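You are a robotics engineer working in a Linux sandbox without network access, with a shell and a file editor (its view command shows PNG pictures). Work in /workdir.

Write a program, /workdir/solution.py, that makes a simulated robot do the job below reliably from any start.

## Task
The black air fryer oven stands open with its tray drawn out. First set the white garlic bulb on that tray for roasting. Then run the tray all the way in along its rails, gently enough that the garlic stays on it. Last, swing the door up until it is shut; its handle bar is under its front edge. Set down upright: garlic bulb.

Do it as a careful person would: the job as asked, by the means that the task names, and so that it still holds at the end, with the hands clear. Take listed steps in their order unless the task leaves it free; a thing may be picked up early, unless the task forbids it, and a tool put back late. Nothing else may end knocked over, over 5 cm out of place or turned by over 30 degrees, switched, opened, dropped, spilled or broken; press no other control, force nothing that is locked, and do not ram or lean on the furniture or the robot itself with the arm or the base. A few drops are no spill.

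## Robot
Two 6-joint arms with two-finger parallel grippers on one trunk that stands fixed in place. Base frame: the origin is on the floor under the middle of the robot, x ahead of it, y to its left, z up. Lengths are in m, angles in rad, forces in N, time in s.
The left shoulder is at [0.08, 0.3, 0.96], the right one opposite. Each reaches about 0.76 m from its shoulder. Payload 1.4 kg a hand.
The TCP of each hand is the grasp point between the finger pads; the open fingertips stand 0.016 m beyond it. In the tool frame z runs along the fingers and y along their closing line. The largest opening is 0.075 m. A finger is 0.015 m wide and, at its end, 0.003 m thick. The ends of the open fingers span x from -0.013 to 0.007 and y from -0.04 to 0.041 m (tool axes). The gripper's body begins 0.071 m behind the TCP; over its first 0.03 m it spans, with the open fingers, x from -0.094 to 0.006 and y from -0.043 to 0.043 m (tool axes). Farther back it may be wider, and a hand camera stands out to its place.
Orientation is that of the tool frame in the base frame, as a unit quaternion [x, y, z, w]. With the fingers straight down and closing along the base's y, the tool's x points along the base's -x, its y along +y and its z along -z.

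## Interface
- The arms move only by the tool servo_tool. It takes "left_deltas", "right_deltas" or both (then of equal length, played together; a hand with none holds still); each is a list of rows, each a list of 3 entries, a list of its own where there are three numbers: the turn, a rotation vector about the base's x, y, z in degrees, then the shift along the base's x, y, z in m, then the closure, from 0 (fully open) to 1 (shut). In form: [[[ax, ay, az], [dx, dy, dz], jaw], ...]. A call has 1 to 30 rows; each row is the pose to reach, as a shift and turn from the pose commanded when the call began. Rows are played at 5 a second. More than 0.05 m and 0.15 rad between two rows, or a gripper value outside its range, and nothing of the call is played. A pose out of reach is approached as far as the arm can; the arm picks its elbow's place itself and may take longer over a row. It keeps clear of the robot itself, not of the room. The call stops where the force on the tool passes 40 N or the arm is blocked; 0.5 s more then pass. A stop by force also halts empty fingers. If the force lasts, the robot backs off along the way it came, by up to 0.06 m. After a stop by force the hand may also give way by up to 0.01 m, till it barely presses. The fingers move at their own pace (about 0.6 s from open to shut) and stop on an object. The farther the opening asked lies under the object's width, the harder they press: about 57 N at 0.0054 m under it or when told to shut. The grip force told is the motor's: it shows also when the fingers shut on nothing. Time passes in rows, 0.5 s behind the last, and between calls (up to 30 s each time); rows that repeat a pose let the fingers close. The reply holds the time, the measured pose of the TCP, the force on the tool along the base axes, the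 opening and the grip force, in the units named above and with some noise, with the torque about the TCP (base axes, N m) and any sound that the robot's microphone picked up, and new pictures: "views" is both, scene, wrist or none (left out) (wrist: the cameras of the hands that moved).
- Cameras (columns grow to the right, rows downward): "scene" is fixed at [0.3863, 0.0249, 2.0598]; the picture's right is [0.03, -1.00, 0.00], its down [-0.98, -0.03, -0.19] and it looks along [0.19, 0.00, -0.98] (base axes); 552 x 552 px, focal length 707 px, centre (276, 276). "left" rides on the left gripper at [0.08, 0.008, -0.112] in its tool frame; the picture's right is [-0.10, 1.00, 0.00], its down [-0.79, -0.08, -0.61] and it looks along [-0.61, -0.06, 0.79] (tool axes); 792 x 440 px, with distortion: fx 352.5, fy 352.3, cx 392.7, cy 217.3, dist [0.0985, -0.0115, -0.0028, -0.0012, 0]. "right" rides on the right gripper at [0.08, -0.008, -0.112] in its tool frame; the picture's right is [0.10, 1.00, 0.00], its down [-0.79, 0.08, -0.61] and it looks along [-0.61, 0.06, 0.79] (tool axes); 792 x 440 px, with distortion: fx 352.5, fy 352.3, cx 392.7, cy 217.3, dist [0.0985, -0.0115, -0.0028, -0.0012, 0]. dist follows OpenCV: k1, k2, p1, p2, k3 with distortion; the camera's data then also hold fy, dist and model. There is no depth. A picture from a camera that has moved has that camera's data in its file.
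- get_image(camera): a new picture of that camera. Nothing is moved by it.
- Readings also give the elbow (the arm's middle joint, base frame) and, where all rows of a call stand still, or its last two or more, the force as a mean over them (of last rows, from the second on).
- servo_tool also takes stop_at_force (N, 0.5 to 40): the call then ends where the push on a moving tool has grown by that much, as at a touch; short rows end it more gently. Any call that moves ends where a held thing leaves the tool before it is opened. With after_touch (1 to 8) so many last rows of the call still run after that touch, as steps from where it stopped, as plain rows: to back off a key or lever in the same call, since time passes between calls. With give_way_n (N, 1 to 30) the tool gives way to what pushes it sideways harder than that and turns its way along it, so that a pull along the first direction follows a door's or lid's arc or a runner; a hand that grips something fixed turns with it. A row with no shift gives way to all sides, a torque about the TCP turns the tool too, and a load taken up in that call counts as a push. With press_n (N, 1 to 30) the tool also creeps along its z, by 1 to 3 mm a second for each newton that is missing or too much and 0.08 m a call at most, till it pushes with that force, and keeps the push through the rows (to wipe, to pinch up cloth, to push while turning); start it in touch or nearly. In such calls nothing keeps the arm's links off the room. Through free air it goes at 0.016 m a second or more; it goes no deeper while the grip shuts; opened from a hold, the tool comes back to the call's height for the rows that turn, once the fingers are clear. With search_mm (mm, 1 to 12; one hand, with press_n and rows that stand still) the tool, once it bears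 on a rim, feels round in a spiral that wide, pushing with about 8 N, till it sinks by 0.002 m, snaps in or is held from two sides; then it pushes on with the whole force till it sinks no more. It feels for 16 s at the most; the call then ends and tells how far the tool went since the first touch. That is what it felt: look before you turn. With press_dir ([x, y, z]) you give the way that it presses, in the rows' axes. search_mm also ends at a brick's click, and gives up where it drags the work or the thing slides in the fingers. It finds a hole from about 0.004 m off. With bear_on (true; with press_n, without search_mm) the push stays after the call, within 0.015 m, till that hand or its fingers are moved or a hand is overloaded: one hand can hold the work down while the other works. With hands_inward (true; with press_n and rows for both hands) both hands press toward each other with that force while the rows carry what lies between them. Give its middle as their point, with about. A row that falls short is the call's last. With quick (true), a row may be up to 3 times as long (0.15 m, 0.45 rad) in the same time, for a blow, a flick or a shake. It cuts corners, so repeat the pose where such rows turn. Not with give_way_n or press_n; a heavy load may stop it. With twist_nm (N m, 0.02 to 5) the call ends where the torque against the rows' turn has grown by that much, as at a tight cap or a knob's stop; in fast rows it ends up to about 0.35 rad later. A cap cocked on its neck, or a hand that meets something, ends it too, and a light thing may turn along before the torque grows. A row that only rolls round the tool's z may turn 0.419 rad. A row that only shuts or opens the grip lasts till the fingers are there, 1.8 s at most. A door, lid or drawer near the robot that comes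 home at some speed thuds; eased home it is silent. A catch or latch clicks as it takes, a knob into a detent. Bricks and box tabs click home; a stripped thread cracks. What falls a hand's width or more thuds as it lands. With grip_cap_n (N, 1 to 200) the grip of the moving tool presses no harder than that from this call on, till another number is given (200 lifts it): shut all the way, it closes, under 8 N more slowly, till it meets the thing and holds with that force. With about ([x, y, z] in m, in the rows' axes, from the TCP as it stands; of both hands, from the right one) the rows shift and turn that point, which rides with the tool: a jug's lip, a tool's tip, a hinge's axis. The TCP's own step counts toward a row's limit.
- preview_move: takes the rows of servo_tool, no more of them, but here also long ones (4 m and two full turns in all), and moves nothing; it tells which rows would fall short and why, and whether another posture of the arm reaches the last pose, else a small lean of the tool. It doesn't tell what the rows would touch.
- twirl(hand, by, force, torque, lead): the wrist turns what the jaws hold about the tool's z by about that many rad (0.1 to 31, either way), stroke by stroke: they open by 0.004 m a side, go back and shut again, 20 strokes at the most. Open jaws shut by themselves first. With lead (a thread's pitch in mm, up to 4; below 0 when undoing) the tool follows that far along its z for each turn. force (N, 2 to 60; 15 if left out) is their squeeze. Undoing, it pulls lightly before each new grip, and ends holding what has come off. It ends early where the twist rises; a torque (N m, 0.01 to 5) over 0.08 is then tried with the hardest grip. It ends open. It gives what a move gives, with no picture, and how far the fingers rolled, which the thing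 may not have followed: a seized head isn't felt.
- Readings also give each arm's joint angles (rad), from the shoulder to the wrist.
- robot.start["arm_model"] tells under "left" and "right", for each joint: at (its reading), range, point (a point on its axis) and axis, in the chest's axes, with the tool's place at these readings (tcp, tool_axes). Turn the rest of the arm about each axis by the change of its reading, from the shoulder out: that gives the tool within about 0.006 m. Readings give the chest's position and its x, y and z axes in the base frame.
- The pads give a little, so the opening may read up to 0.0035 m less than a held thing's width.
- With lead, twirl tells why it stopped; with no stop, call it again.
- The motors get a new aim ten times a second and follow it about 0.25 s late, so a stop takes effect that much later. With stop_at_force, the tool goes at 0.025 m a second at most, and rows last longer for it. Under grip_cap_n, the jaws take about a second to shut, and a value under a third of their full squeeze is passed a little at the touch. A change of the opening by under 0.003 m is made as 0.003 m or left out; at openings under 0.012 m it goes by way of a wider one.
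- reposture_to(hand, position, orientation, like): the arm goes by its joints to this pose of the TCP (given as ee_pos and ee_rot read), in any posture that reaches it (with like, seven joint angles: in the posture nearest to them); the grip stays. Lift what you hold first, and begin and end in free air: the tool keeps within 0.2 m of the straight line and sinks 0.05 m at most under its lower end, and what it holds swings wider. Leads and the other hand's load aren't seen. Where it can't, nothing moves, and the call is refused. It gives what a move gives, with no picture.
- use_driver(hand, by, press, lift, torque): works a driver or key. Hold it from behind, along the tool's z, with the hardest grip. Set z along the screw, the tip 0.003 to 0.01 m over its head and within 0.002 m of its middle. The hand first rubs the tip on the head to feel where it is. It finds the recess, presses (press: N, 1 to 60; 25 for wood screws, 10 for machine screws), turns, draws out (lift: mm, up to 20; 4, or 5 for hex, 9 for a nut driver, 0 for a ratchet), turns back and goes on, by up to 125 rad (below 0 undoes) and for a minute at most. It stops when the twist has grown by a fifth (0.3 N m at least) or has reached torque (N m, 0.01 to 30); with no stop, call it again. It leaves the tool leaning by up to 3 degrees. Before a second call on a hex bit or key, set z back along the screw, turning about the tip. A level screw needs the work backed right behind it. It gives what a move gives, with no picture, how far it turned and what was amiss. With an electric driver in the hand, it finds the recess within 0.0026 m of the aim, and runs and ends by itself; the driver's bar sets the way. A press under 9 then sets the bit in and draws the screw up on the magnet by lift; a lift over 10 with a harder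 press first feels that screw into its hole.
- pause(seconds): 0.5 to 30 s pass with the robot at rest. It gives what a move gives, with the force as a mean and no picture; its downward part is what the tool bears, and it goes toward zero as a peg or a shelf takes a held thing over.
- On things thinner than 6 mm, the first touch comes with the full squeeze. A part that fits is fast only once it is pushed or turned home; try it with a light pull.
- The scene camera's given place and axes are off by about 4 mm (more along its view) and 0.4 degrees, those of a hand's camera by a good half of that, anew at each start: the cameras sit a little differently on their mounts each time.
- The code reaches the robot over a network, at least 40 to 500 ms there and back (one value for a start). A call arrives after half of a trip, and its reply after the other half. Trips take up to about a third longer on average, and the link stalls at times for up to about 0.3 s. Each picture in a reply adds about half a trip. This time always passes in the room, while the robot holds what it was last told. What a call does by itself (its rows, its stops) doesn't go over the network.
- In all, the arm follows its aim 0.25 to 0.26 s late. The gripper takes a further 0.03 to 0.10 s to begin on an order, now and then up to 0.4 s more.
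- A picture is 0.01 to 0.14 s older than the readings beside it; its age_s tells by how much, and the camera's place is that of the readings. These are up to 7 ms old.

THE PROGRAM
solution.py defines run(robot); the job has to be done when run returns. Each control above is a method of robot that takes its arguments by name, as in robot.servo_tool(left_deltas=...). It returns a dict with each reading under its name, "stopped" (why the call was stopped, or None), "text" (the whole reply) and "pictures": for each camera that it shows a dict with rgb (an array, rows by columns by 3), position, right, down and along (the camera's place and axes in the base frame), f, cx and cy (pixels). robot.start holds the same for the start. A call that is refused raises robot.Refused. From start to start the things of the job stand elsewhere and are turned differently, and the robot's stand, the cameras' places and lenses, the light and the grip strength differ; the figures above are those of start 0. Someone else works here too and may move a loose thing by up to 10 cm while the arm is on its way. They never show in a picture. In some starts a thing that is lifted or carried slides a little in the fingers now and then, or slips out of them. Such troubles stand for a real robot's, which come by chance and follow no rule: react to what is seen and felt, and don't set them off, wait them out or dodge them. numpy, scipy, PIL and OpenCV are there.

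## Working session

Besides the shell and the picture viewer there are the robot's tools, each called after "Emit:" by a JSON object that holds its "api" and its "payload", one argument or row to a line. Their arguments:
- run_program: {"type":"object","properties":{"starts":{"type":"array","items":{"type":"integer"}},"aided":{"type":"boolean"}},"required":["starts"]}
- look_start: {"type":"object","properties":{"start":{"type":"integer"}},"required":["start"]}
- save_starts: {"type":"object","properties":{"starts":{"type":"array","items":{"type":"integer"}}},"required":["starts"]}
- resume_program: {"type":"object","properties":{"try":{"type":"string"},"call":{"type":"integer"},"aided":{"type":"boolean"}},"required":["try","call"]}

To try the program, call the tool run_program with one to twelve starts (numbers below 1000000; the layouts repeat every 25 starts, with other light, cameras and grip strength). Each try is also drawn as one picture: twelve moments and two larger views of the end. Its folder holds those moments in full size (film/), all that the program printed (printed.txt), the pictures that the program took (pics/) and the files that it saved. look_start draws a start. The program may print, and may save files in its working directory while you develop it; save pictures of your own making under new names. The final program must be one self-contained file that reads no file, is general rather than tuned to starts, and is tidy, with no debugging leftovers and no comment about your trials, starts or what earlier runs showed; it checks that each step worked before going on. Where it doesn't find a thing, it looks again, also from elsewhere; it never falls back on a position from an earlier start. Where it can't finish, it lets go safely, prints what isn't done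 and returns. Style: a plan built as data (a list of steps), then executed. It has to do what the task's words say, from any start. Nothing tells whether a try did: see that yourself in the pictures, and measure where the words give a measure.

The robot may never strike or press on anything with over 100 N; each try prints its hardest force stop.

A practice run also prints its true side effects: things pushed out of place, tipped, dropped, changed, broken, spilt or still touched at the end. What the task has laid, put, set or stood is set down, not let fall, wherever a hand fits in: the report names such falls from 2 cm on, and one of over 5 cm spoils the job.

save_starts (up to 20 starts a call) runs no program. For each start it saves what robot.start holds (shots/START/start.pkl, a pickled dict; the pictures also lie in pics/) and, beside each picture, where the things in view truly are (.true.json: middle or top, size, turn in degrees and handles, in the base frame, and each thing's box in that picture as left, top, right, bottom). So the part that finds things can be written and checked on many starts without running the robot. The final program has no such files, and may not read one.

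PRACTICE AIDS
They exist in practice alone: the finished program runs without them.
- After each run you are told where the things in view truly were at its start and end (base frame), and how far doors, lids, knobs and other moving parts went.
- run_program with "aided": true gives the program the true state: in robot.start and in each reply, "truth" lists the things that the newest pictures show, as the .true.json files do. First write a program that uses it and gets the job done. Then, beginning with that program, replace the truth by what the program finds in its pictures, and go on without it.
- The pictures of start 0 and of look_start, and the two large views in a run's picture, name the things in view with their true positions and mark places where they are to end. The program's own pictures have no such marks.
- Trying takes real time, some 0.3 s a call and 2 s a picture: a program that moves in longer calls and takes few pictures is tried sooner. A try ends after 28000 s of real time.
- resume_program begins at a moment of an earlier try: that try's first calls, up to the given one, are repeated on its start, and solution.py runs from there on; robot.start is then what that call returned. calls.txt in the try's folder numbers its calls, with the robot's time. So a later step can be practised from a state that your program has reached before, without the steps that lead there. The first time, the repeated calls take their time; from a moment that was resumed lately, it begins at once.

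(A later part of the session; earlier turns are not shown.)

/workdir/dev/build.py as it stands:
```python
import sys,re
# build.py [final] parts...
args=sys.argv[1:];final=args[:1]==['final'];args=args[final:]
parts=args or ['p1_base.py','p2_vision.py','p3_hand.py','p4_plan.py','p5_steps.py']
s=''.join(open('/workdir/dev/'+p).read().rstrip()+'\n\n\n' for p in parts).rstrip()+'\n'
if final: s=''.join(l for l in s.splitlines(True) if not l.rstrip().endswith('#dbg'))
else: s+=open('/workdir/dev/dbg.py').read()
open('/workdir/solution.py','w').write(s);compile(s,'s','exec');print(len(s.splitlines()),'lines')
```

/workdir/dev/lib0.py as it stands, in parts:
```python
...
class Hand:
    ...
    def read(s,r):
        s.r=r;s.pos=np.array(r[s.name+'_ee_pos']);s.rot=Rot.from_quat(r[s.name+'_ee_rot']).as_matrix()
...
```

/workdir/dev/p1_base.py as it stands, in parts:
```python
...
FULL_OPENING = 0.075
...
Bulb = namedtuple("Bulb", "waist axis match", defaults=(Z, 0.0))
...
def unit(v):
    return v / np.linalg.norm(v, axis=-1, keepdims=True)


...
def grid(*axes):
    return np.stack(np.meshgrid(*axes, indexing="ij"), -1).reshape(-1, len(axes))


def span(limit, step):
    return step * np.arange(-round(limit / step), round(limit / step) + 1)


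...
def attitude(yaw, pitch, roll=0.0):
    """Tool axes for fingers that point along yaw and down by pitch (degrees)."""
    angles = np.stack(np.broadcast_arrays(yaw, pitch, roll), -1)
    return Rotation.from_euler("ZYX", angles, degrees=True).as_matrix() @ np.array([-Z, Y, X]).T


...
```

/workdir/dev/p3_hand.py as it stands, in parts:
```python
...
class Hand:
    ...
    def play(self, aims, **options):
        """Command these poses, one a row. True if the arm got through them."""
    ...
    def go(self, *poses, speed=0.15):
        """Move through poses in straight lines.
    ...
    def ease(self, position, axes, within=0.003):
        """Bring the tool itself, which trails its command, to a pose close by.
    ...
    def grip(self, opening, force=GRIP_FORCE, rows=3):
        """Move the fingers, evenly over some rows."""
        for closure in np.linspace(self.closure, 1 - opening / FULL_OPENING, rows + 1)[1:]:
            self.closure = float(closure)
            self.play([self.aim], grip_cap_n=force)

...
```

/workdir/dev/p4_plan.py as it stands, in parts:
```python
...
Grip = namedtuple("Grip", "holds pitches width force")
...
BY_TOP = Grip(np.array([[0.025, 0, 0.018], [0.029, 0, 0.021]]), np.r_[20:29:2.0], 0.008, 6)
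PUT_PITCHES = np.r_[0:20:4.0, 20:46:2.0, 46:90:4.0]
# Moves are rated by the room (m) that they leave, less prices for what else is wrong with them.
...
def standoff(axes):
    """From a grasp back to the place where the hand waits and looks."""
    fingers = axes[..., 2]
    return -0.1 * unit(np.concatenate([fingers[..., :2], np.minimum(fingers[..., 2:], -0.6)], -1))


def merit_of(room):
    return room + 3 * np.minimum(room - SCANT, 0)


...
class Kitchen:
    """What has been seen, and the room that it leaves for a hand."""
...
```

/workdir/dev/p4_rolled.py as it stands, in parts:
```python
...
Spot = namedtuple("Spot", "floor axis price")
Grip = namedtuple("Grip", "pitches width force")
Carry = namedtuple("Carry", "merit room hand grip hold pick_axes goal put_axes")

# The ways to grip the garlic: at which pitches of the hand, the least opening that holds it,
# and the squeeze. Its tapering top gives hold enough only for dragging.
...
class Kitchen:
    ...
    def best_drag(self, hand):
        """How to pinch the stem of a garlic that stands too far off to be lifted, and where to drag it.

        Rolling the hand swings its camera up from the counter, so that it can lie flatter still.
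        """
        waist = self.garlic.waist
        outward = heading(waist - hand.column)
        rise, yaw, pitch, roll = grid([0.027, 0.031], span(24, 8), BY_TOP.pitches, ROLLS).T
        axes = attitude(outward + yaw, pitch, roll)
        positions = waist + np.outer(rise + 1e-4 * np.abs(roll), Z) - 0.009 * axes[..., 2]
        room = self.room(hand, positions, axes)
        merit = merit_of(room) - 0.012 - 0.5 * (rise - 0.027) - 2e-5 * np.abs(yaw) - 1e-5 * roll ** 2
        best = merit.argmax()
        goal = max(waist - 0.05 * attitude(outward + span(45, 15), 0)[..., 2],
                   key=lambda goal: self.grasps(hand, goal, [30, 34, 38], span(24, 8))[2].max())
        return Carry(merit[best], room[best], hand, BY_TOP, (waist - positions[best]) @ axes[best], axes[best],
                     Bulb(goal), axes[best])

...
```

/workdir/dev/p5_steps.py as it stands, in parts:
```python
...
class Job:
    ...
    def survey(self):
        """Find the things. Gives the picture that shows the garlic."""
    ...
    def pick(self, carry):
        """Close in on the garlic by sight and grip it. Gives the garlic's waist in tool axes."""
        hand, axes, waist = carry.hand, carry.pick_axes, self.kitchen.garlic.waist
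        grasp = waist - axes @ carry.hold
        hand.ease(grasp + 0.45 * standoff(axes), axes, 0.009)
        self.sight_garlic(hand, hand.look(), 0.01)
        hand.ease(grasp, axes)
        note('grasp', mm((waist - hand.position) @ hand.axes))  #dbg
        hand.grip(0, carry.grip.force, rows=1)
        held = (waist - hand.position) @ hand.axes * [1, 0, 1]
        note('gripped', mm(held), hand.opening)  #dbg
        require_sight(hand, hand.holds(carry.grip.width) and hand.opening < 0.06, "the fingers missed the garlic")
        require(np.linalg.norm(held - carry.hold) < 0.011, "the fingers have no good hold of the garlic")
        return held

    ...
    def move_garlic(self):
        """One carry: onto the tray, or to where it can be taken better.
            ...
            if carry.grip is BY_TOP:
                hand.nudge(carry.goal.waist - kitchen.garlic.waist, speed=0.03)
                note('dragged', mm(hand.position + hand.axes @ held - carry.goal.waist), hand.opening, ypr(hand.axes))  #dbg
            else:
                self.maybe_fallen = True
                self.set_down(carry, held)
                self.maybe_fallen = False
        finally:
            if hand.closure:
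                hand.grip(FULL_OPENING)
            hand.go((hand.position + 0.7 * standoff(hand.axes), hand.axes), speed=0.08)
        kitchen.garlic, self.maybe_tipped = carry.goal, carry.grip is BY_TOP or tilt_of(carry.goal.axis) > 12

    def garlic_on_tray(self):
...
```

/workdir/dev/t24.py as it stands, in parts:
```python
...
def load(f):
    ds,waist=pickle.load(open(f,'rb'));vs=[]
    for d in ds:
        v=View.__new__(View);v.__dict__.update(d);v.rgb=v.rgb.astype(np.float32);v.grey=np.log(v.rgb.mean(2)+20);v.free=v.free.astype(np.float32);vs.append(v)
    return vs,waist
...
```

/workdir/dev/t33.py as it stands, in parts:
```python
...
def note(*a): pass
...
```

Emit:
{"api": "resume_program", "payload": {
  "try": "038_start87",
  "call": 24,
  "aided": true
}}

```text
start 87: the program ran to its end; ended at 68 s after 5 calls; force stops 0; side effects: garlic is still touched; picture: runs/042_start87/film.png
truly, at the start (base frame, m): garlic bulb middle [0.659, -0.124, 0.943], turned 3.0 degrees; air fryer oven tray top [0.745, 0.17, 0.993], turned -90.0 degrees; air fryer oven tray middle [0.745, 0.17, 0.993], slid to 0.17 (shut 0.0, open 0.17); air fryer oven door middle [0.642, 0.17, 0.948], turned to 81.8 degrees (shut 0.0, open 88.0); hulled strawberry middle [0.567, -0.28, 0.932], turned -180.0 degrees; fruit tartlet middle [0.53, 0.4, 0.933]; snack tray middle [0.585, 0.43, 0.925], turned -176.0 degrees; fruit tartlet middle [0.55, 0.5, 0.933]; fruit tartlet middle [0.6, 0.43, 0.933]; fruit tartlet middle [0.63, 0.351, 0.932]; fruit tartlet middle [0.63, 0.51, 0.933]; can drawer middle [0.744, -0.11, 0.746], slid to 0.0 (shut 0.0, open 0.432)
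truly, at the end (base frame, m): garlic bulb middle [0.687, -0.13, 0.943], turned -2.0 degrees; air fryer oven tray top [0.745, 0.17, 0.993], turned -90.0 degrees; air fryer oven tray middle [0.745, 0.17, 0.993], slid to 0.17 (shut 0.0, open 0.17); air fryer oven door middle [0.642, 0.17, 0.948], turned to 81.8 degrees (shut 0.0, open 88.0); hulled strawberry middle [0.567, -0.28, 0.932], turned -180.0 degrees; can drawer middle [0.744, -0.11, 0.746], slid to 0.0 (shut 0.0, open 0.432); fruit tartlet middle [0.53, 0.4, 0.933]; snack tray middle [0.585, 0.43, 0.925], turned -176.0 degrees; fruit tartlet middle [0.63, 0.351, 0.932]; fruit tartlet middle [0.6, 0.43, 0.933]; fruit tartlet middle [0.55, 0.5, 0.933]; fruit tartlet middle [0.63, 0.51, 0.933]; air fryer oven middle [0.925, 0.17, 1.109], turned -90.0 degrees; air fryer oven cord middle [1.131, -0.078, 0.962]
truly, parts that move: air fryer oven tray slides from 0 (shut) to 170 (open) mm: 170 at the start, 170 to 170 on the way, 170 at the end; air fryer oven door turns from 0 (shut) to 88 (open) degrees: 81.8 at the start, 81.8 to 81.8 on the way, 81.8 at the end; can drawer slides from 0 (shut) to 432 (open) mm: 0 at the start, 0 to 0 on the way, 0 at the end
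start 61.1 [0.724, -0.1115, 0.9738] 0.0161 0.1 None [([0.724, -0.111, 0.943], 0)]
still 61.8 [0.7243, -0.1125, 0.9735] 0.0129 9.8 stopped in row 1 (right hand): the held thing left the tool; the commanded pose is now the measured one [([0.724, -0.111, 0.943], 0)]
still 63.2 [0.7258, -0.1125, 0.9763] 0.0087 8.7 None [([0.724, -0.111, 0.943], 0)]
still 64.1 [0.7258, -0.1125, 0.9763] 0.0087 8.4 None [([0.724, -0.111, 0.943], 0)]
still 65.1 [0.7258, -0.1125, 0.9764] 0.0086 7.7 None [([0.724, -0.111, 0.943], 0)]
drag 67.9 [0.6894, -0.1319, 0.9782] 0.0052 7.4 None [([0.687, -0.129, 0.943], 1)]
```

```bash
cd /workdir; cp dev/final_v1.py solution.py; cat runs/042*/printed.txt; grep -h -B3 -A3 "dragged" runs/*/notes.txt | cut -c1-200 | head -60
```

```text
start 61.1 [0.724, -0.1115, 0.9738] 0.0161 0.1 None [([0.724, -0.111, 0.943], 0)]
still 61.8 [0.7243, -0.1125, 0.9735] 0.0129 9.8 stopped in row 1 (right hand): the held thing left the tool; the commanded pose is now the measured one [([0.724, -0.111, 0.943], 0)]
still 63.2 [0.7258, -0.1125, 0.9763] 0.0087 8.7 None [([0.724, -0.111, 0.943], 0)]
still 64.1 [0.7258, -0.1125, 0.9763] 0.0087 8.4 None [([0.724, -0.111, 0.943], 0)]
still 65.1 [0.7258, -0.1125, 0.9764] 0.0086 7.7 None [([0.724, -0.111, 0.943], 0)]
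drag 67.9 [0.6894, -0.1319, 0.9782] 0.0052 7.4 None [([0.687, -0.129, 0.943], 1)]
    c10 r t19.7 n1 d[0. 0. 0.] j1.00 -> [ 734.5 -129.6  979.8] F[0.2, 1.2, 1.1] w0.0281 g5.2  
[10] gripped [24.1  0.  17. ] 0.028
    c11 r t22.1 n9 d[-50.    0.    0.4] j1.00 -> [ 691.2 -133.2  979.8] F[8.9, 1.4, 1.4] w0.0278 g3.6  
[11] dragged [ 7.5 -5.3 -0.4] 0.028 [ 6.  24.3 -0.6]
    c12 r t23.4 n1 d[0. 0. 0.] j0.67 -> [ 692.5 -133.2  981.1] F[0.6, 0.2, 0.3] w0.0252 g7.0 stopped in row 1 (right hand): the held thing left the tool; the commanded pose is now the 
    c13 r t24.4 n1 d[0. 0. 0.] j0.33 -> [ 692.7 -133.7  981.1] F[-0.3, 0.6, 0.2] w0.05 g0.0  
    c14 r t25.4 n1 d[0. 0. 0.] j0.00 -> [ 692.6 -134.1  981.3] F[-0.2, -0.8, -0.3] w0.0751 g0.1  
--
[16] gripped [27.6  0.  17. ] 0.021
    c17 r t45.4 n9 d[-48.3 -12.9   0.4] j1.00 -> [ 702.1 -137.2  995.2] F[0.3, 0.1, 1.1] w0.0 g0.1 stopped in row 9 (right hand): the held thing left the tool; the commanded pose is now the 
[18] SETTLE [-10.5  -4.8 -21.3]
[18] dragged [14.3  4.3 13.8] 0.0 [ 6.4 22.3  0.3]
    c19 r t49.9 n1 d[0. 0. 0.] j0.67 -> [ 701.7 -137.1  993.8] F[1.2, 0.6, 0.8] w0.025 g0.0  
    c20 r t51.1 n1 d[0. 0. 0.] j0.33 -> [ 701.3 -137.8  992.8] F[-1.5, -0.7, -0.8] w0.0499 g0.1  
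    c21 r t52.3 n1 d[0. 0. 0.] j0.00 -> [ 700.4 -138.2  991.4] F[-3.7, -1.0, -1.4] w0.0749 g0.0  
```

```bash
cd /workdir/runs; ls 039_start93 | head; cat 039_start93/printed.txt | head -40 | cut -c1-250; head -40 039_start93/notes.txt | cut -c1-220; head -8 038_start93/printed.txt; head -40 038_start93/calls.txt | tr '\n' ';'; cat ../dev/t33.py
```

```text
calls.txt
film
film.png
lie_035.pkl
lie_068.pkl
lie_088.pkl
lie_108.pkl
lie_127.pkl
lie_135.pkl
lie_143.pkl
Trying to set the garlic upright on the tray: the fingers missed the garlic.
Trying to set the garlic upright on the tray: the fingers missed the garlic.
Trying to set the garlic upright on the tray: no way to take the garlic was found.
Trying to set the garlic upright on the tray: no way to take the garlic was found.
Trying to set the garlic upright on the tray: the garlic is out of reach.
Trying to set the garlic upright on the tray: the garlic is out of reach.
Trying to set the garlic upright on the tray: the garlic is out of reach.
Trying to set the garlic upright on the tray: the garlic is out of reach.
Trying to set the garlic upright on the tray: the garlic is out of reach.
Trying to set the garlic upright on the tray: the garlic is out of reach.
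Trying to set the garlic upright on the tray: the garlic is out of reach.
Trying to set the garlic upright on the tray: the garlic is out of reach.
Trying to set the garlic upright on the tray: the garlic is out of reach.
Trying to set the garlic upright on the tray: the garlic is out of reach.
Trying to set the garlic upright on the tray: the garlic is out of reach.
Trying to set the garlic upright on the tray: the garlic is out of reach.
Trying to set the garlic upright on the tray: the garlic is out of reach.
Trying to set the garlic upright on the tray: the garlic is out of reach.
Trying to set the garlic upright on the tray: the garlic is out of reach.
Trying to set the garlic upright on the tray: the garlic is out of reach.
Trying to set the garlic upright on the tray: the garlic is out of reach.
Trying to set the garlic upright on the tray: the garlic is out of reach.
Trying to set the garlic upright on the tray: the garlic is out of reach.
Trying to set the garlic upright on the tray: the garlic is out of reach.
Not done: set the garlic upright on the tray; run the tray all the way in; swing the door shut
[0] resumed ['stopped', 'text', 'time', 'left_ee_pos', 'left_ee_rot', 'left_wrist_force', 'left_mean force', 'left_moment', 'left_gripper_width', 'left_grip_force', 'left_joint angles', 'left_elbow', 'right_ee_pos', 'rig
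    c1 r t27.2 n13 d[-337.8  -61.3   29.2] j0.00 -> [ 332.1 -278.8 1027. ] F[2.5, 2.7, 3.2] w0.075 g0.2  
    c2 r t28.0 n1 d[0. 0. 0.] j0.00 -> [ 332.  -278.8 1026.9] F[1.7, 1.2, 1.7] w0.075 g0.0  
[2] survey (array([775.2, 158.5, 914. ]), np.float64(-1.0)) [ 806.6 -272.7  935. ] 0.667 [([0.804, -0.261, 0.943], 0)]
[2] carry right -0.005 -0.06 [ 2.1 20.   0. ] [29.  0. 21.] [ -11.  -431.4   22.1] [ 2.3 26.   0. ] 6.0
[2] lag right [-2.  -0.3  3.1]
    c3 r t33.2 n16 d[382.6   3.   -6.8] j0.00 -> [ 711.5 -272.2 1023.7] F[-9.1, -0.3, -2.7] w0.075 g0.1  
    c4 r t34.0 n1 d[0. 0. 0.] j0.00 -> [ 711.4 -272.3 1023.8] F[-9.7, -0.2, -2.3] w0.075 g0.1  
    c5 r t34.8 n1 d[0. 0. 0.] j0.00 -> [ 711.5 -272.4 1023.8] F[-7.3, -0.5, -2.3] w0.075 g0.1  
[5] agree 0.010335021
[5] rough [ 0.5 11.1  1.4] 0.513
[5] level right doubt 2.793 miss [-1.2  0.  -0.5]
[5] pick right miss [0.6 7.9 0.3] 0.528 [ 0.8 28.7 -1.5] [([0.804, -0.261, 0.943], 0)]
[5] state [ 0.2  0.3 -0.3  0.1  1.1 -0.7 -0.1  0.  -0. ] [-0.5 -6.8 -0.2]
[5] carry right -0.006 -0.06 [ 2.1 20.   0. ] [25.  0. 18.] [ -11.  -431.4   22.1] [ 2.3 26.   0. ] 6.0
[5] lag right [ 1.1 -3.7 -0.6]
    c6 r t39.5 n14 d[ 1.1  8.4 -3.4] j0.00 -> [ 712.3 -268.8 1019. ] F[2.2, -1.0, 1.7] w0.075 g0.0  
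    c7 r t40.3 n1 d[0. 0. 0.] j0.00 -> [ 712.3 -268.4 1018.7] F[-3.2, -0.8, 0.1] w0.075 g0.0  
    c8 r t41.1 n1 d[0. 0. 0.] j0.00 -> [ 712.3 -268.4 1018.6] F[-2.6, 0.0, 0.2] w0.075 g0.0  
[8] agree 0.010052242
[8] rough [ 1.3  3.4 -0. ] 0.565
[8] level right doubt 2.0 miss [-0.   0.  -0.3]
[8] pick right miss [1.2 3.2 0. ] 0.565 [ 0.9 29.  -1. ] [([0.804, -0.261, 0.943], 0)]
[8] state [ 0.2  0.2 -0.2  0.1  1.1 -0.7 -0.1  0.  -0.2] [-1.1 -9.5 -0.4]
[8] carry right -0.007 -0.062 [ 2.1 20.   0. ] [25.  0. 18.] [ -11.  -431.4   22.1] [ 2.3 26.   0. ] 6.0
[8] lag right [1.4 0.7 1.2]
    c9 r t45.9 n14 d[0.7 2.7 0.1] j0.00 -> [ 713.7 -267.2 1019.4] F[-10.2, -0.5, -4.5] w0.075 g0.1  
    c10 r t46.6 n1 d[0. 0. 0.] j0.00 -> [ 713.7 -266.7 1019.2] F[-6.7, -0.8, -1.8] w0.075 g0.1  
    c11 r t47.4 n1 d[0. 0. 0.] j0.00 -> [ 713.7 -266.7 1019.3] F[-6.2, -1.4, -2.4] w0.075 g0.1  
[11] agree 0.00966184
[11] rough [-1.8  0.9 -0.5] 0.561
[11] level right doubt 2.0 miss [ 0.   0.1 -0.1]
[11] pick right miss [-2.9  0.6 -0.1] 0.567 [ 1.2 28.8 -0.6] [([0.804, -0.261, 0.943], 0)]
[11] state [ 0.2  0.3 -0.3  0.1  1.1 -0.7 -0.1  0.1 -0.3] [  0.1 -10.    0.3]
[11] carry right -0.005 -0.058 [ 2.1 20.   0. ] [29.  0. 21.] [ -11.  -431.4   22.1] [ 2.3 26.   0. ] 6.0
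[11] lag right [0.8 1.7 0.6]
    c12 r t52.1 n14 d[-2.7  0.5  4.2] j0.00 -> [ 713.  -266.1 1015. ] F[5.4, 1.0, 0.7] w0.075 g0.1  
    c13 r t52.8 n1 d[0. 0. 0.] j0.00 -> [ 712.9 -266.1 1015. ] F[5.6, 0.0, 2.0] w0.075 g0.1  
    c14 r t53.6 n1 d[0. 0. 0.] j0.00 -> [ 712.9 -266.  1015. ] F[5.2, 0.0, 1.1] w0.075 g0.1  
[14] agree 0.009981077
Trying to set the garlic upright on the tray: the garlic is not where it was.
Trying to set the garlic upright on the tray: the fingers missed the garlic.
Trying to set the garlic upright on the tray: the garlic is out of reach.
Trying to set the garlic upright on the tray: the garlic is out of reach.
Trying to set the garlic upright on the tray: the garlic is out of reach.
Trying to set the garlic upright on the tray: the garlic is out of reach.
Trying to set the garlic upright on the tray: the garlic is out of reach.
Trying to set the garlic upright on the tray: the garlic is out of reach.
1 3.2 s servo_tool;2 6.2 s servo_tool;3 6.9 s servo_tool;4 12.4 s servo_tool;5 13.1 s servo_tool;6 13.9 s servo_tool;7 18.1 s servo_tool;8 18.9 s servo_tool;9 22.9 s servo_tool;10 23.7 s servo_tool;11 24.5 s servo_tool;12 28.2 s servo_tool;13 29.0 s servo_tool;14 29.8 s servo_tool;15 41.4 s servo_tool;16 42.2 s servo_tool;17 43.0 s servo_tool;18 47.6 s servo_tool;19 48.4 s servo_tool;20 49.2 s servo_tool;21 54.0 s servo_tool;22 54.7 s servo_tool;23 55.5 s servo_tool;24 60.3 s servo_tool;25 61.0 s servo_tool;26 61.8 s servo_tool;27 64.6 s servo_tool;28 65.5 s servo_tool;29 66.3 s servo_tool;30 67.1 s servo_tool;31 68.9 s servo_tool;32 69.9 s servo_tool;33 70.8 s servo_tool;34 71.8 s servo_tool;35 77.2 s servo_tool;36 78.5 s servo_tool;37 79.5 s servo_tool;38 80.5 s servo_tool;39 82.6 s servo_tool;40 86.3 s servo_tool;import pickle,sys,time
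def note(*a): pass
exec(''.join(open('/workdir/dev/'+p).read()+'\n' for p in ['p1_base.py','p2_vision.py','p3_hand.py',sys.argv[1]]))
def ypr(R): return Rotation.from_matrix(R @ np.array([-Z, Y, X])).as_euler("ZYX", degrees=True).round().astype(int).tolist()
class R: start=pickle.load(open('../runs/033_start70/log.pkl','rb'))[0][2]
l,r=Hand(R,'left'),Hand(R,'right')
k=Kitchen(Oven(np.array([0.773,.17,COUNTER_Z])),None,[np.array([0.625,-0.349,0.932])])
for x in (0.75,0.76,0.77,0.78,0.79,0.80,0.81,0.82):
    row=[]
    for y in (-0.26,-0.15):
        k.garlic=Bulb(np.array([x,y,0.935]));t=time.time();c=k.next_carry([l,r],l,r)
        row.append(f"{c.room*1000:4.0f} {c.merit*1000:4.0f} {'T' if c.grip is BY_TOP else ' '} {c.hand and ypr(c.pick_axes)} {c.hand and (c.hold*1000).round()} {c.hand and ((c.goal.waist-k.garlic.waist)*1000).round()}".ljust(75))
    print(x,'|'.join(row),round(time.time()-t,1))
```

```bash
cd /workdir/runs; sed -n 41,62p 039_start93/notes.txt | cut -c1-200; echo ...; grep -n -A8 "carry!" 039_start93/notes.txt | cut -c1-200 | sed -n 10,22p;  grep -n -B4 -A3 " grasp " 039_start93/notes.txt | cut -c1-200; cd ../dev; python3 t33.py p4_plan.py
```

```text
[14] rough [0.  0.5 1.4] 0.553
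[14] level right doubt 2.0 miss [ 0.  0. -0.]
[14] pick right miss [-0.   0.5  1.3] 0.553 [ 1.2 29.2 -0.6] [([0.804, -0.261, 0.943], 0)]
[14] state [ 0.2  0.3 -0.3  0.1  1.1 -0.7 -0.1  0.1 -0.3] [ -0.  -10.4  -0.9]
[14] carry! right -0.006 -0.059 [ 2.1 20.   0. ] [29.  0. 21.] [ -11.  -431.4   22.1] [ 2.3 26.   0. ] 6.0
    c15 r t56.1 n5 d[ 38.9   3.1 -16.6] j0.00 -> [ 748.5 -261.8 1007.5] F[-9.1, -1.2, -1.1] w0.075 g0.0  
    c16 r t56.9 n1 d[ 5.2 -0.4 -6.3] j0.00 -> [ 753.  -262.4  996.8] F[-7.0, -0.6, -0.6] w0.075 g0.2  
    c17 r t57.7 n1 d[0. 0. 0.] j0.00 -> [ 753.  -262.4  996.9] F[-6.0, -0.3, -0.7] w0.075 g0.1  
    c18 r t58.5 n1 d[0. 0. 0.] j0.00 -> [ 753.  -262.4  996.9] F[-7.1, -0.3, -1.2] w0.075 g0.0  
[18] agree 0.00951348
[18] pick right miss [ 0.8 -0.3 -0.1] 0.543 [ 2.3 20.4  0. ] [([0.804, -0.261, 0.943], 0)]
[18] state [ 0.2  0.3 -0.3  0.1  1.2 -0.7 -0.1  0.1 -0.3] [ -0.4 -10.2  -0.8]
    c19 r t60.4 n5 d[ 29.2   0.4 -21.8] j0.00 -> [ 784.7 -261.6  981.5] F[-8.5, -0.7, -1.1] w0.075 g0.1  
    c20 r t61.4 n2 d[-1.9 -0.4 -5.4] j0.00 -> [ 783.8 -261.5  970.7] F[5.4, 0.7, 2.0] w0.075 g0.1  
    c21 r t62.4 n2 d[-0.2 -0.7  1. ] j0.00 -> [ 783.6 -261.2  970.5] F[15.1, 1.0, 0.9] w0.075 g0.1  
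    c22 r t63.3 n2 d[-0.3 -1.   1.2] j0.00 -> [ 783.6 -262.   970. ] F[-1.3, -1.2, -1.0] w0.075 g0.1  
[22] grasp [23.  -0.1 32.7]
    c23 r t68.7 n1 d[-0. -0.  0.] j1.00 -> [ 782.1 -262.   974.7] F[-6.9, 0.3, -0.1] w0.0 g10.7  
[23] gripped [26.6 -0.  35.9] 0.0
    c24 r t70.1 n1 d[0. 0. 0.] j0.67 -> [ 782.1 -261.6  974.9] F[4.5, -0.3, 0.8] w0.025 g0.1  
    c25 r t71.0 n1 d[0. 0. 0.] j0.33 -> [ 782.4 -261.7  974.8] F[0.8, -0.4, 1.0] w0.0499 g0.1  
    c26 r t72.0 n1 d[0. 0. 0.] j0.00 -> [ 782.3 -262.1  974.4] F[1.3, -0.7, 0.2] w0.075 g0.1  
...
--
124:[47] carry! right -0.009 -0.07 [ 2.3 20.   0. ] [25.  0. 18.] [  -7.1 -428.7   22.1] [ 2.5 26.   0. ] 6.0
125-    c48 r t125.0 n5 d[ 41.1  -0.3 -23.3] j0.00 -> [ 756.3 -261.   996.4] F[-3.2, 0.6, 0.6] w0.075 g0.0  
126-    c49 r t125.8 n1 d[ 7.3 -2.1 -6.1] j0.00 -> [ 764.  -262.1  988.8] F[-16.7, 0.1, -3.5] w0.075 g0.1  
127-    c50 r t126.5 n1 d[0. 0. 0.] j0.00 -> [ 764.3 -262.1  989.6] F[-8.7, 0.2, -1.8] w0.075 g0.1  
128-    c51 r t127.3 n1 d[0. 0. 0.] j0.00 -> [ 764.4 -262.2  989.6] F[-8.6, 0.2, -1.4] w0.075 g0.1  
129-[51] agree 0.010323269
130-[51] pick right miss [ 0.1 -0.3  0.5] 0.533 [ 2.3 19.7 -0. ] [([0.808, -0.259, 0.943], 0)]
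131-[51] state [ 0.1  0.3 -0.4  0.2  1.  -0.7 -0.1 -0.1 -0.2] [ 0.1 -6.2 -0.5]
132-    c52 r t129.2 n4 d[ 17.9  -0.4 -19.4] j0.00 -> [ 782.3 -262.5  970.8] F[-9.5, 0.0, -1.4] w0.075 g0.1  
53-    c19 r t60.4 n5 d[ 29.2   0.4 -21.8] j0.00 -> [ 784.7 -261.6  981.5] F[-8.5, -0.7, -1.1] w0.075 g0.1  
54-    c20 r t61.4 n2 d[-1.9 -0.4 -5.4] j0.00 -> [ 783.8 -261.5  970.7] F[5.4, 0.7, 2.0] w0.075 g0.1  
55-    c21 r t62.4 n2 d[-0.2 -0.7  1. ] j0.00 -> [ 783.6 -261.2  970.5] F[15.1, 1.0, 0.9] w0.075 g0.1  
56-    c22 r t63.3 n2 d[-0.3 -1.   1.2] j0.00 -> [ 783.6 -262.   970. ] F[-1.3, -1.2, -1.0] w0.075 g0.1  
57:[22] grasp [23.  -0.1 32.7]
58-    c23 r t68.7 n1 d[-0. -0.  0.] j1.00 -> [ 782.1 -262.   974.7] F[-6.9, 0.3, -0.1] w0.0 g10.7  
59-[23] gripped [26.6 -0.  35.9] 0.0
60-    c24 r t70.1 n1 d[0. 0. 0.] j0.67 -> [ 782.1 -261.6  974.9] F[4.5, -0.3, 0.8] w0.025 g0.1  
--
132-    c52 r t129.2 n4 d[ 17.9  -0.4 -19.4] j0.00 -> [ 782.3 -262.5  970.8] F[-9.5, 0.0, -1.4] w0.075 g0.1  
133-    c53 r t130.1 n2 d[ 1.6 -0.1 -2.7] j0.00 -> [ 784.1 -262.8  968.6] F[-15.8, 0.8, -1.3] w0.075 g0.0  
134-    c54 r t131.1 n2 d[ 0.7  0.1 -1.2] j0.00 -> [ 786.1 -262.5  970.3] F[8.6, 1.8, 3.4] w0.075 g0.1  
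135-    c55 r t132.0 n2 d[-1.2 -0.1 -2.1] j0.00 -> [ 785.9 -262.6  970.5] F[7.1, 1.0, 3.3] w0.075 g0.0  
136:[55] grasp [23.6  0.  34. ]
137-    c56 r t137.4 n1 d[-0. -0.  0.] j1.00 -> [ 785.2 -263.6  969.6] F[-0.3, 0.7, 2.3] w0.0 g0.0  
138-[56] gripped [22.3  0.  34.5] 0.0
139-    c57 r t138.4 n1 d[0. 0. 0.] j0.67 -> [ 785.2 -263.6  969.6] F[-0.6, 0.4, 0.6] w0.025 g0.1  
0.75    5   -6   [3, 32, 0] [ 6.  0. 11.] [-186.  160.    0.]                   |   6   -7 T [12, 26, 0] [25.  0. 18.] [-50.   0.   0.]                      0.9
0.76    9   -4 T [3, 26, 0] [25.  0. 18.] [-43.  25.   0.]                      |   5  -15 T [12, 24, 0] [29.  0. 21.] [-48. -13.   0.]                      0.9
0.77    8   -9 T [3, 24, 0] [29.  0. 21.] [-50.   0.   0.]                      |   4  -21 T [12, 22, 0] [29.  0. 21.] [-48. -13.   1.]                      0.9
0.78    4  -20 T [3, 22, 0] [29.  0. 21.] [-50.   0.   1.]                      |  -1  -41 T [12, 20, 0] [29.  0. 21.] [-48.  13.   1.]                      0.9
0.79    0  -35 T [3, 22, 0] [29.  0. 21.] [-43.  25.   1.]                      |  -4  -54 T [12, 20, 0] [29.  0. 21.] [-48. -13.   1.]                      0.4
0.8   -1  -42 T [3, 20, 0] [29.  0. 21.] [-50.   0.   1.]                      | -11  -84 T [11, 20, 0] [29.  0. 21.] [-48. -13.   1.]                      0.4
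0.81   -8  -71 T [3, 20, 0] [25.  0. 18.] [-50.   0.   1.]                      |-inf -inf   None None None                                                  0.3
0.82  -15 -101 T [3, 20, 0] [29.  0. 21.] [-50.   0.   1.]                      |-inf -inf   None None None                                                  0.3
```

```bash
cd /workdir/dev; cp p4_rolled.py p4_plan.py; cp p5_rolled.py p5_steps.py; python3 - <<'E'
import re
s=open('p4_plan.py').read()
s=s.replace('''Grip = namedtuple("Grip", "pitches width force")''','''Grip = namedtuple("Grip", "pitches opening width force")''')
a=s.index('# The ways to grip the garlic'); b=s.index('PUT_PITCHES =')
s=s[:a]+'''# The ways to grip the garlic: at which pitches of the hand, from which opening, the least opening
# that holds it, and the squeeze. Its stem gives hold enough only for dragging.
BY_WAIST = Grip(np.r_[24:46:2.0, 46:134:4.0], FULL_OPENING, 0.036, 20)
BY_STEM = Grip(np.r_[8:29:1.0], 0.03, 0.003, 6)
# Where its waist may lie in the hand. Shallow holds let the camera under the hand
# clear the counter with a flatter hand, which reaches farther.
HOLDS = np.array([[-0.002, 0, 0.005], [0.003, 0, 0.008], [0.006, 0, 0.011]])
PINCH = np.array([0.005, 0, 0.008])  # the point between the pads' lower edges that goes to the foot of the stem
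ROLLS = np.array([0, -36, 36, -45, 45])
'''+s[b:]
a=s.index('        rise, yaw, pitch, roll = grid'); b=s.index('        best = merit.argmax()\n        goal = max')
s=s[:a]+'''        yaw, pitch, roll = grid(span(24, 8), BY_TOP.pitches, ROLLS).T
        axes = attitude(outward + yaw, pitch, roll)
        positions = waist + RISE * Z - axes @ PINCH
        room = self.room(hand, positions, axes)
        merit = merit_of(room) - 0.012 - 2e-5 * np.abs(yaw) - 1.5e-5 * roll ** 2
'''+s[b:]
s=s.replace('BY_TOP','BY_STEM').replace('ROLLS = np','RISE = 0.026\nROLLS = np')
open('p4_plan.py','w').write(s)
s=open('p5_steps.py').read().replace('BY_TOP','BY_STEM')
s=s.replace('''        hand.ease(grasp, axes)
        note('grasp', mm((waist - hand.position) @ hand.axes))  #dbg
        hand.grip(0, carry.grip.force, rows=1)
        held = (waist - hand.position) @ hand.axes * [1, 0, 1]
''','''        hand.grip(carry.grip.opening, rows=1)
        hand.ease(grasp, axes)
        note('grasp', mm((waist - hand.position) @ hand.axes - carry.hold))  #dbg
        hand.grip(0, carry.grip.force, rows=2 if carry.grip is BY_STEM else 1)
        hand.play([hand.aim] * 3)
        held = (waist - hand.position) @ hand.axes * [1, 0, 1]
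''').replace("hand.grip(0, carry.grip.force, rows=2 if carry.grip is BY_STEM else 1)","hand.grip(0, carry.grip.force, rows=1)")
s=s.replace('''            if hand.closure:
                hand.grip(FULL_OPENING)
            hand.go((hand.position + 0.7 * standoff(hand.axes), hand.axes), speed=0.08)
''','''            if hand.closure:
                hand.grip(carry.grip.opening)
            hand.go((hand.position + 0.7 * standoff(hand.axes), hand.axes), speed=0.08)
            hand.grip(FULL_OPENING, rows=1)
''')
open('p5_steps.py','w').write(s)
E
sed -i 's/BY_TOP/BY_STEM/g; s/(0.75,0.76,0.77,0.78,0.79,0.80,0.81,0.82)/(0.74,0.75,0.76,0.77,0.78,0.79,0.80,0.81,0.82,0.83,0.84)/' t33.py; python3 t33.py p4_plan.py; sed -n '/def best_drag/,/def next_carry/p' p4_plan.py
```

```text
0.74    6    1   [3, 34, 0] [3. 0. 8.] [-176.  160.    0.]                      |  12   -0 T [12, 26, 0] [28. -0. 19.] [-48.  15.   0.]                      0.8
0.75    5   -6   [3, 32, 0] [ 6.  0. 11.] [-186.  160.    0.]                   |   8   -4 T [12, 24, 0] [29. -0. 19.] [-50.   2.   0.]                      0.8
0.76   10   -2 T [3, 25, 0] [29.  0. 19.] [-45.  22.   0.]                      |   5   -9 T [12, 23, 0] [29. -0. 18.] [-49. -10.   0.]                      0.8
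0.77    7   -5 T [3, 24, 0] [29. -0. 19.] [-50.  -3.   0.]                      |   2  -22 T [12, 22, 0] [29.  0. 18.] [-49. -10.   0.]                      0.8
0.78    3  -19 T [3, 22, 0] [29.  0. 18.] [-50.  -3.   0.]                      |   5  -30 T [4, 20, 36] [ 25. -14.  17.] [-47.  16.   0.]                   0.9
0.79    6  -26 T [-5, 21, 36] [ 25. -14.  17.] [-45.  23.   0.]                 |   5  -40 T [4, 17, 45] [ 23. -18.  16.] [-49. -10.   0.]                   0.3
0.8    7  -35 T [-5, 18, 45] [ 22. -17.  16.] [-49.  10.   0.]                 |   2  -53 T [3, 16, 45] [ 23. -18.  15.] [-49. -10.   0.]                   0.3
0.81    3  -50 T [-5, 17, 45] [ 23. -18.  16.] [-50.  -3.   0.]                 |  -2  -68 T [3, 14, 45] [ 23. -18.  14.] [-47.  16.   0.]                   0.3
0.82   -1  -63 T [-5, 15, 45] [ 23. -18.  15.] [-45.  23.   0.]                 |  -7  -87 T [3, 12, 45] [ 23. -18.  13.] [-49. -10.   0.]                   0.3
0.83   -4  -78 T [-5, 13, 45] [ 23. -18.  14.] [-49.  10.   0.]                 | -16  -94 T [3, 10, 0] [31. -0. 13.] [-49. -10.   0.]                       0.3
0.84  -15  -91 T [-5, 11, 0] [31. -0. 13.] [-50.  -3.   0.]                     | -18 -103 T [11, 8, 0] [31.  0. 12.] [-49.  -9.   0.]                       0.3
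    def best_drag(self, hand):
        """How to pinch the stem of a garlic that stands too far off to be lifted, and where to drag it.

        Rolling the hand swings its camera up from the counter, so that it can lie flatter still.
        """
        waist = self.garlic.waist
        outward = heading(waist - hand.column)
        yaw, pitch, roll = grid(span(24, 8), BY_STEM.pitches, ROLLS).T
        axes = attitude(outward + yaw, pitch, roll)
        positions = waist + RISE * Z - axes @ PINCH
        room = self.room(hand, positions, axes)
        merit = merit_of(room) - 0.012 - 2e-5 * np.abs(yaw) - 1.5e-5 * roll ** 2
        best = merit.argmax()
        goal = max(waist - 0.05 * attitude(outward + span(45, 15), 0)[..., 2],
                   key=lambda goal: self.grasps(hand, goal, [30, 34, 38], span(24, 8))[2].max())
        return Carry(merit[best], room[best], hand, BY_STEM, (waist - positions[best]) @ axes[best], axes[best],
                     Bulb(goal), axes[best])

    def next_carry(self, hands, left, right):
```

```bash
cd /workdir/dev; cat > e10.py <<'E'
def forced(self, hands, left, right):
    hand, real = right, self.garlic
    out = unit((real.waist - hand.column) * [1, 1, 0])
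    radial = (real.waist - hand.column) @ out + 0.0
    if radial > 0.70:
        return self.best_drag(hand)
    goal = real.waist + out * min(0.08, 0.735 - radial)
    self.garlic = Bulb(real.waist + out * (0.735 - radial))
    c = self.best_drag(hand)
    self.garlic = real
    return c._replace(goal=Bulb(goal), room=0.01)
Kitchen.next_carry = forced


def run(robot):
    job = Job(robot)
    for i in range(7):
        try:
            job.move_garlic()
            print(i, 'ok')
        except Trouble as t:
            print(i, t); note('TROUBLE', t)
    job.survey()
E
python3 build.py p1_base.py p2_vision.py p3_hand.py p4_plan.py p5_steps.py e10.py; python3 -c "
import pickle;s=pickle.load(open('/workdir/shots/0/start.pkl','rb'));print(s['arm_model']['right']['point'])"
```

```text
1474 lines
[[0.06, -0.3, -0.0409], [0.08, -0.2999, 0.0], [0.08, -0.2999, 0.0], [0.1986, -0.2993, 0.2358], [0.4407, -0.2981, 0.1649], [0.4801, -0.2979, 0.0908], [0.4406, -0.2983, 0.0556]]
```

Emit:
{"api": "run_program", "payload": {
  "starts": [18,22,23],
  "aided": true
}}

```text
start 18: the program ran to its end; ended at 332 s after 168 calls; force stops 0; side effects: none; picture: runs/043_start18/film.png
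truly, at the start (base frame, m): garlic bulb middle [0.705, -0.26, 0.943], turned -83.0 degrees; air fryer oven tray top [0.745, 0.17, 0.993], turned -90.0 degrees; air fryer oven tray middle [0.745, 0.17, 0.993], slid to 0.17 (shut 0.0, open 0.17); air fryer oven door middle [0.642, 0.17, 0.948], turned to 81.8 degrees (shut 0.0, open 88.0); hulled strawberry middle [0.625, -0.349, 0.932], turned -180.0 degrees; fruit tartlet middle [0.53, 0.4, 0.933]; snack tray middle [0.585, 0.43, 0.925], turned -176.0 degrees; fruit tartlet middle [0.6, 0.43, 0.933]; fruit tartlet middle [0.63, 0.351, 0.932]; can drawer middle [0.744, -0.11, 0.746], slid to 0.0 (shut 0.0, open 0.432)
truly, at the end (base frame, m): garlic bulb middle [0.74, -0.176, 0.943], turned -22.0 degrees; air fryer oven tray top [0.745, 0.17, 0.993], turned -90.0 degrees; air fryer oven tray middle [0.745, 0.17, 0.993], slid to 0.17 (shut 0.0, open 0.17); air fryer oven door middle [0.642, 0.17, 0.948], turned to 81.8 degrees (shut 0.0, open 88.0); fruit tartlet middle [0.53, 0.4, 0.933]; snack tray middle [0.585, 0.43, 0.925], turned -176.0 degrees; hulled strawberry middle [0.625, -0.349, 0.932], turned -180.0 degrees; fruit tartlet middle [0.63, 0.351, 0.932]; fruit tartlet middle [0.6, 0.43, 0.933]
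truly, parts that move: air fryer oven tray slides from 0 (shut) to 170 (open) mm: 170 at the start, 170 to 170 on the way, 170 at the end; air fryer oven door turns from 0 (shut) to 88 (open) degrees: 81.8 at the start, 81.8 to 81.8 on the way, 81.8 at the end; can drawer slides from 0 (shut) to 432 (open) mm: 0 at the start, 0 to 0 on the way, 0 at the end
0 the garlic is not where it was
1 the fingers missed the garlic
2 the fingers missed the garlic
3 the fingers missed the garlic
4 ok
5 the fingers missed the garlic
6 the fingers missed the garlic

start 22: the program ran to its end; ended at 341 s after 168 calls; force stops 0; side effects: garlic tipped; picture: runs/043_start22/film.png
truly, at the start (base frame, m): garlic bulb middle [0.707, -0.277, 0.943], turned -102.0 degrees; air fryer oven tray top [0.745, 0.17, 0.993], turned -90.0 degrees; air fryer oven tray middle [0.745, 0.17, 0.993], slid to 0.17 (shut 0.0, open 0.17); air fryer oven door middle [0.642, 0.17, 0.948], turned to 81.8 degrees (shut 0.0, open 88.0); hulled strawberry middle [0.625, -0.315, 0.932], turned -180.0 degrees; fruit tartlet middle [0.53, 0.4, 0.933]; snack tray middle [0.585, 0.43, 0.925], turned -176.0 degrees; fruit tartlet middle [0.6, 0.43, 0.933]; fruit tartlet middle [0.63, 0.351, 0.932]; can drawer middle [0.744, -0.11, 0.746], slid to 0.0 (shut 0.0, open 0.432)
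truly, at the end (base frame, m): garlic bulb middle [0.81, -0.279, 0.932], turned -9.0 degrees; air fryer oven tray top [0.745, 0.17, 0.993], turned -90.0 degrees; air fryer oven tray middle [0.745, 0.17, 0.993], slid to 0.17 (shut 0.0, open 0.17); air fryer oven door middle [0.642, 0.17, 0.948], turned to 81.8 degrees (shut 0.0, open 88.0); fruit tartlet middle [0.53, 0.4, 0.933]; hulled strawberry middle [0.625, -0.315, 0.932], turned -180.0 degrees; snack tray middle [0.585, 0.43, 0.925], turned -176.0 degrees; fruit tartlet middle [0.63, 0.351, 0.932]; fruit tartlet middle [0.6, 0.43, 0.933]
truly, parts that move: air fryer oven tray slides from 0 (shut) to 170 (open) mm: 170 at the start, 170 to 170 on the way, 170 at the end; air fryer oven door turns from 0 (shut) to 88 (open) degrees: 81.8 at the start, 81.8 to 81.8 on the way, 81.8 at the end; can drawer slides from 0 (shut) to 432 (open) mm: 0 at the start, 0 to 0 on the way, 0 at the end
0 the garlic is not where it was
1 the fingers missed the garlic
2 the fingers missed the garlic
3 the fingers missed the garlic
4 the fingers missed the garlic
5 the fingers missed the garlic
6 the fingers missed the garlic

start 23: the program ran to its end; ended at 390 s after 199 calls; force stops 0; side effects: garlic tipped; picture: runs/043_start23/film.png
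truly, at the start (base frame, m): garlic bulb middle [0.715, -0.194, 0.943], turned -52.0 degrees; air fryer oven tray top [0.745, 0.17, 0.993], turned -90.0 degrees; air fryer oven tray middle [0.745, 0.17, 0.993], slid to 0.17 (shut 0.0, open 0.17); air fryer oven door middle [0.642, 0.17, 0.948], turned to 81.8 degrees (shut 0.0, open 88.0); fruit tartlet middle [0.53, 0.4, 0.933]; snack tray middle [0.585, 0.43, 0.925], turned -176.0 degrees; hulled strawberry middle [0.703, -0.28, 0.932], turned 180.0 degrees; fruit tartlet middle [0.55, 0.5, 0.933]; fruit tartlet middle [0.6, 0.43, 0.933]; fruit tartlet middle [0.63, 0.351, 0.932]; fruit tartlet middle [0.63, 0.51, 0.933]; can drawer middle [0.744, -0.11, 0.746], slid to 0.0 (shut 0.0, open 0.432)
truly, at the end (base frame, m): garlic bulb middle [0.716, -0.121, 0.932], turned 32.0 degrees; air fryer oven tray top [0.745, 0.17, 0.993], turned -90.0 degrees; air fryer oven tray middle [0.745, 0.17, 0.993], slid to 0.17 (shut 0.0, open 0.17); air fryer oven door middle [0.642, 0.17, 0.948], turned to 81.8 degrees (shut 0.0, open 88.0); fruit tartlet middle [0.53, 0.4, 0.933]; snack tray middle [0.585, 0.43, 0.925], turned -176.0 degrees; fruit tartlet middle [0.63, 0.351, 0.932]; fruit tartlet middle [0.6, 0.43, 0.933]; fruit tartlet middle [0.55, 0.5, 0.933]; hulled strawberry middle [0.703, -0.28, 0.932], turned 180.0 degrees; fruit tartlet middle [0.63, 0.51, 0.933]
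truly, parts that move: air fryer oven tray slides from 0 (shut) to 170 (open) mm: 170 at the start, 170 to 170 on the way, 170 at the end; air fryer oven door turns from 0 (shut) to 88 (open) degrees: 81.8 at the start, 81.8 to 81.8 on the way, 81.8 at the end; can drawer slides from 0 (shut) to 432 (open) mm: 0 at the start, 0 to 0 on the way, 0 at the end
0 the fingers missed the garlic
1 the fingers missed the garlic
2 the fingers missed the garlic
3 the fingers missed the garlic
4 the fingers missed the garlic
5 the fingers missed the garlic
6 the fingers missed the garlic
```

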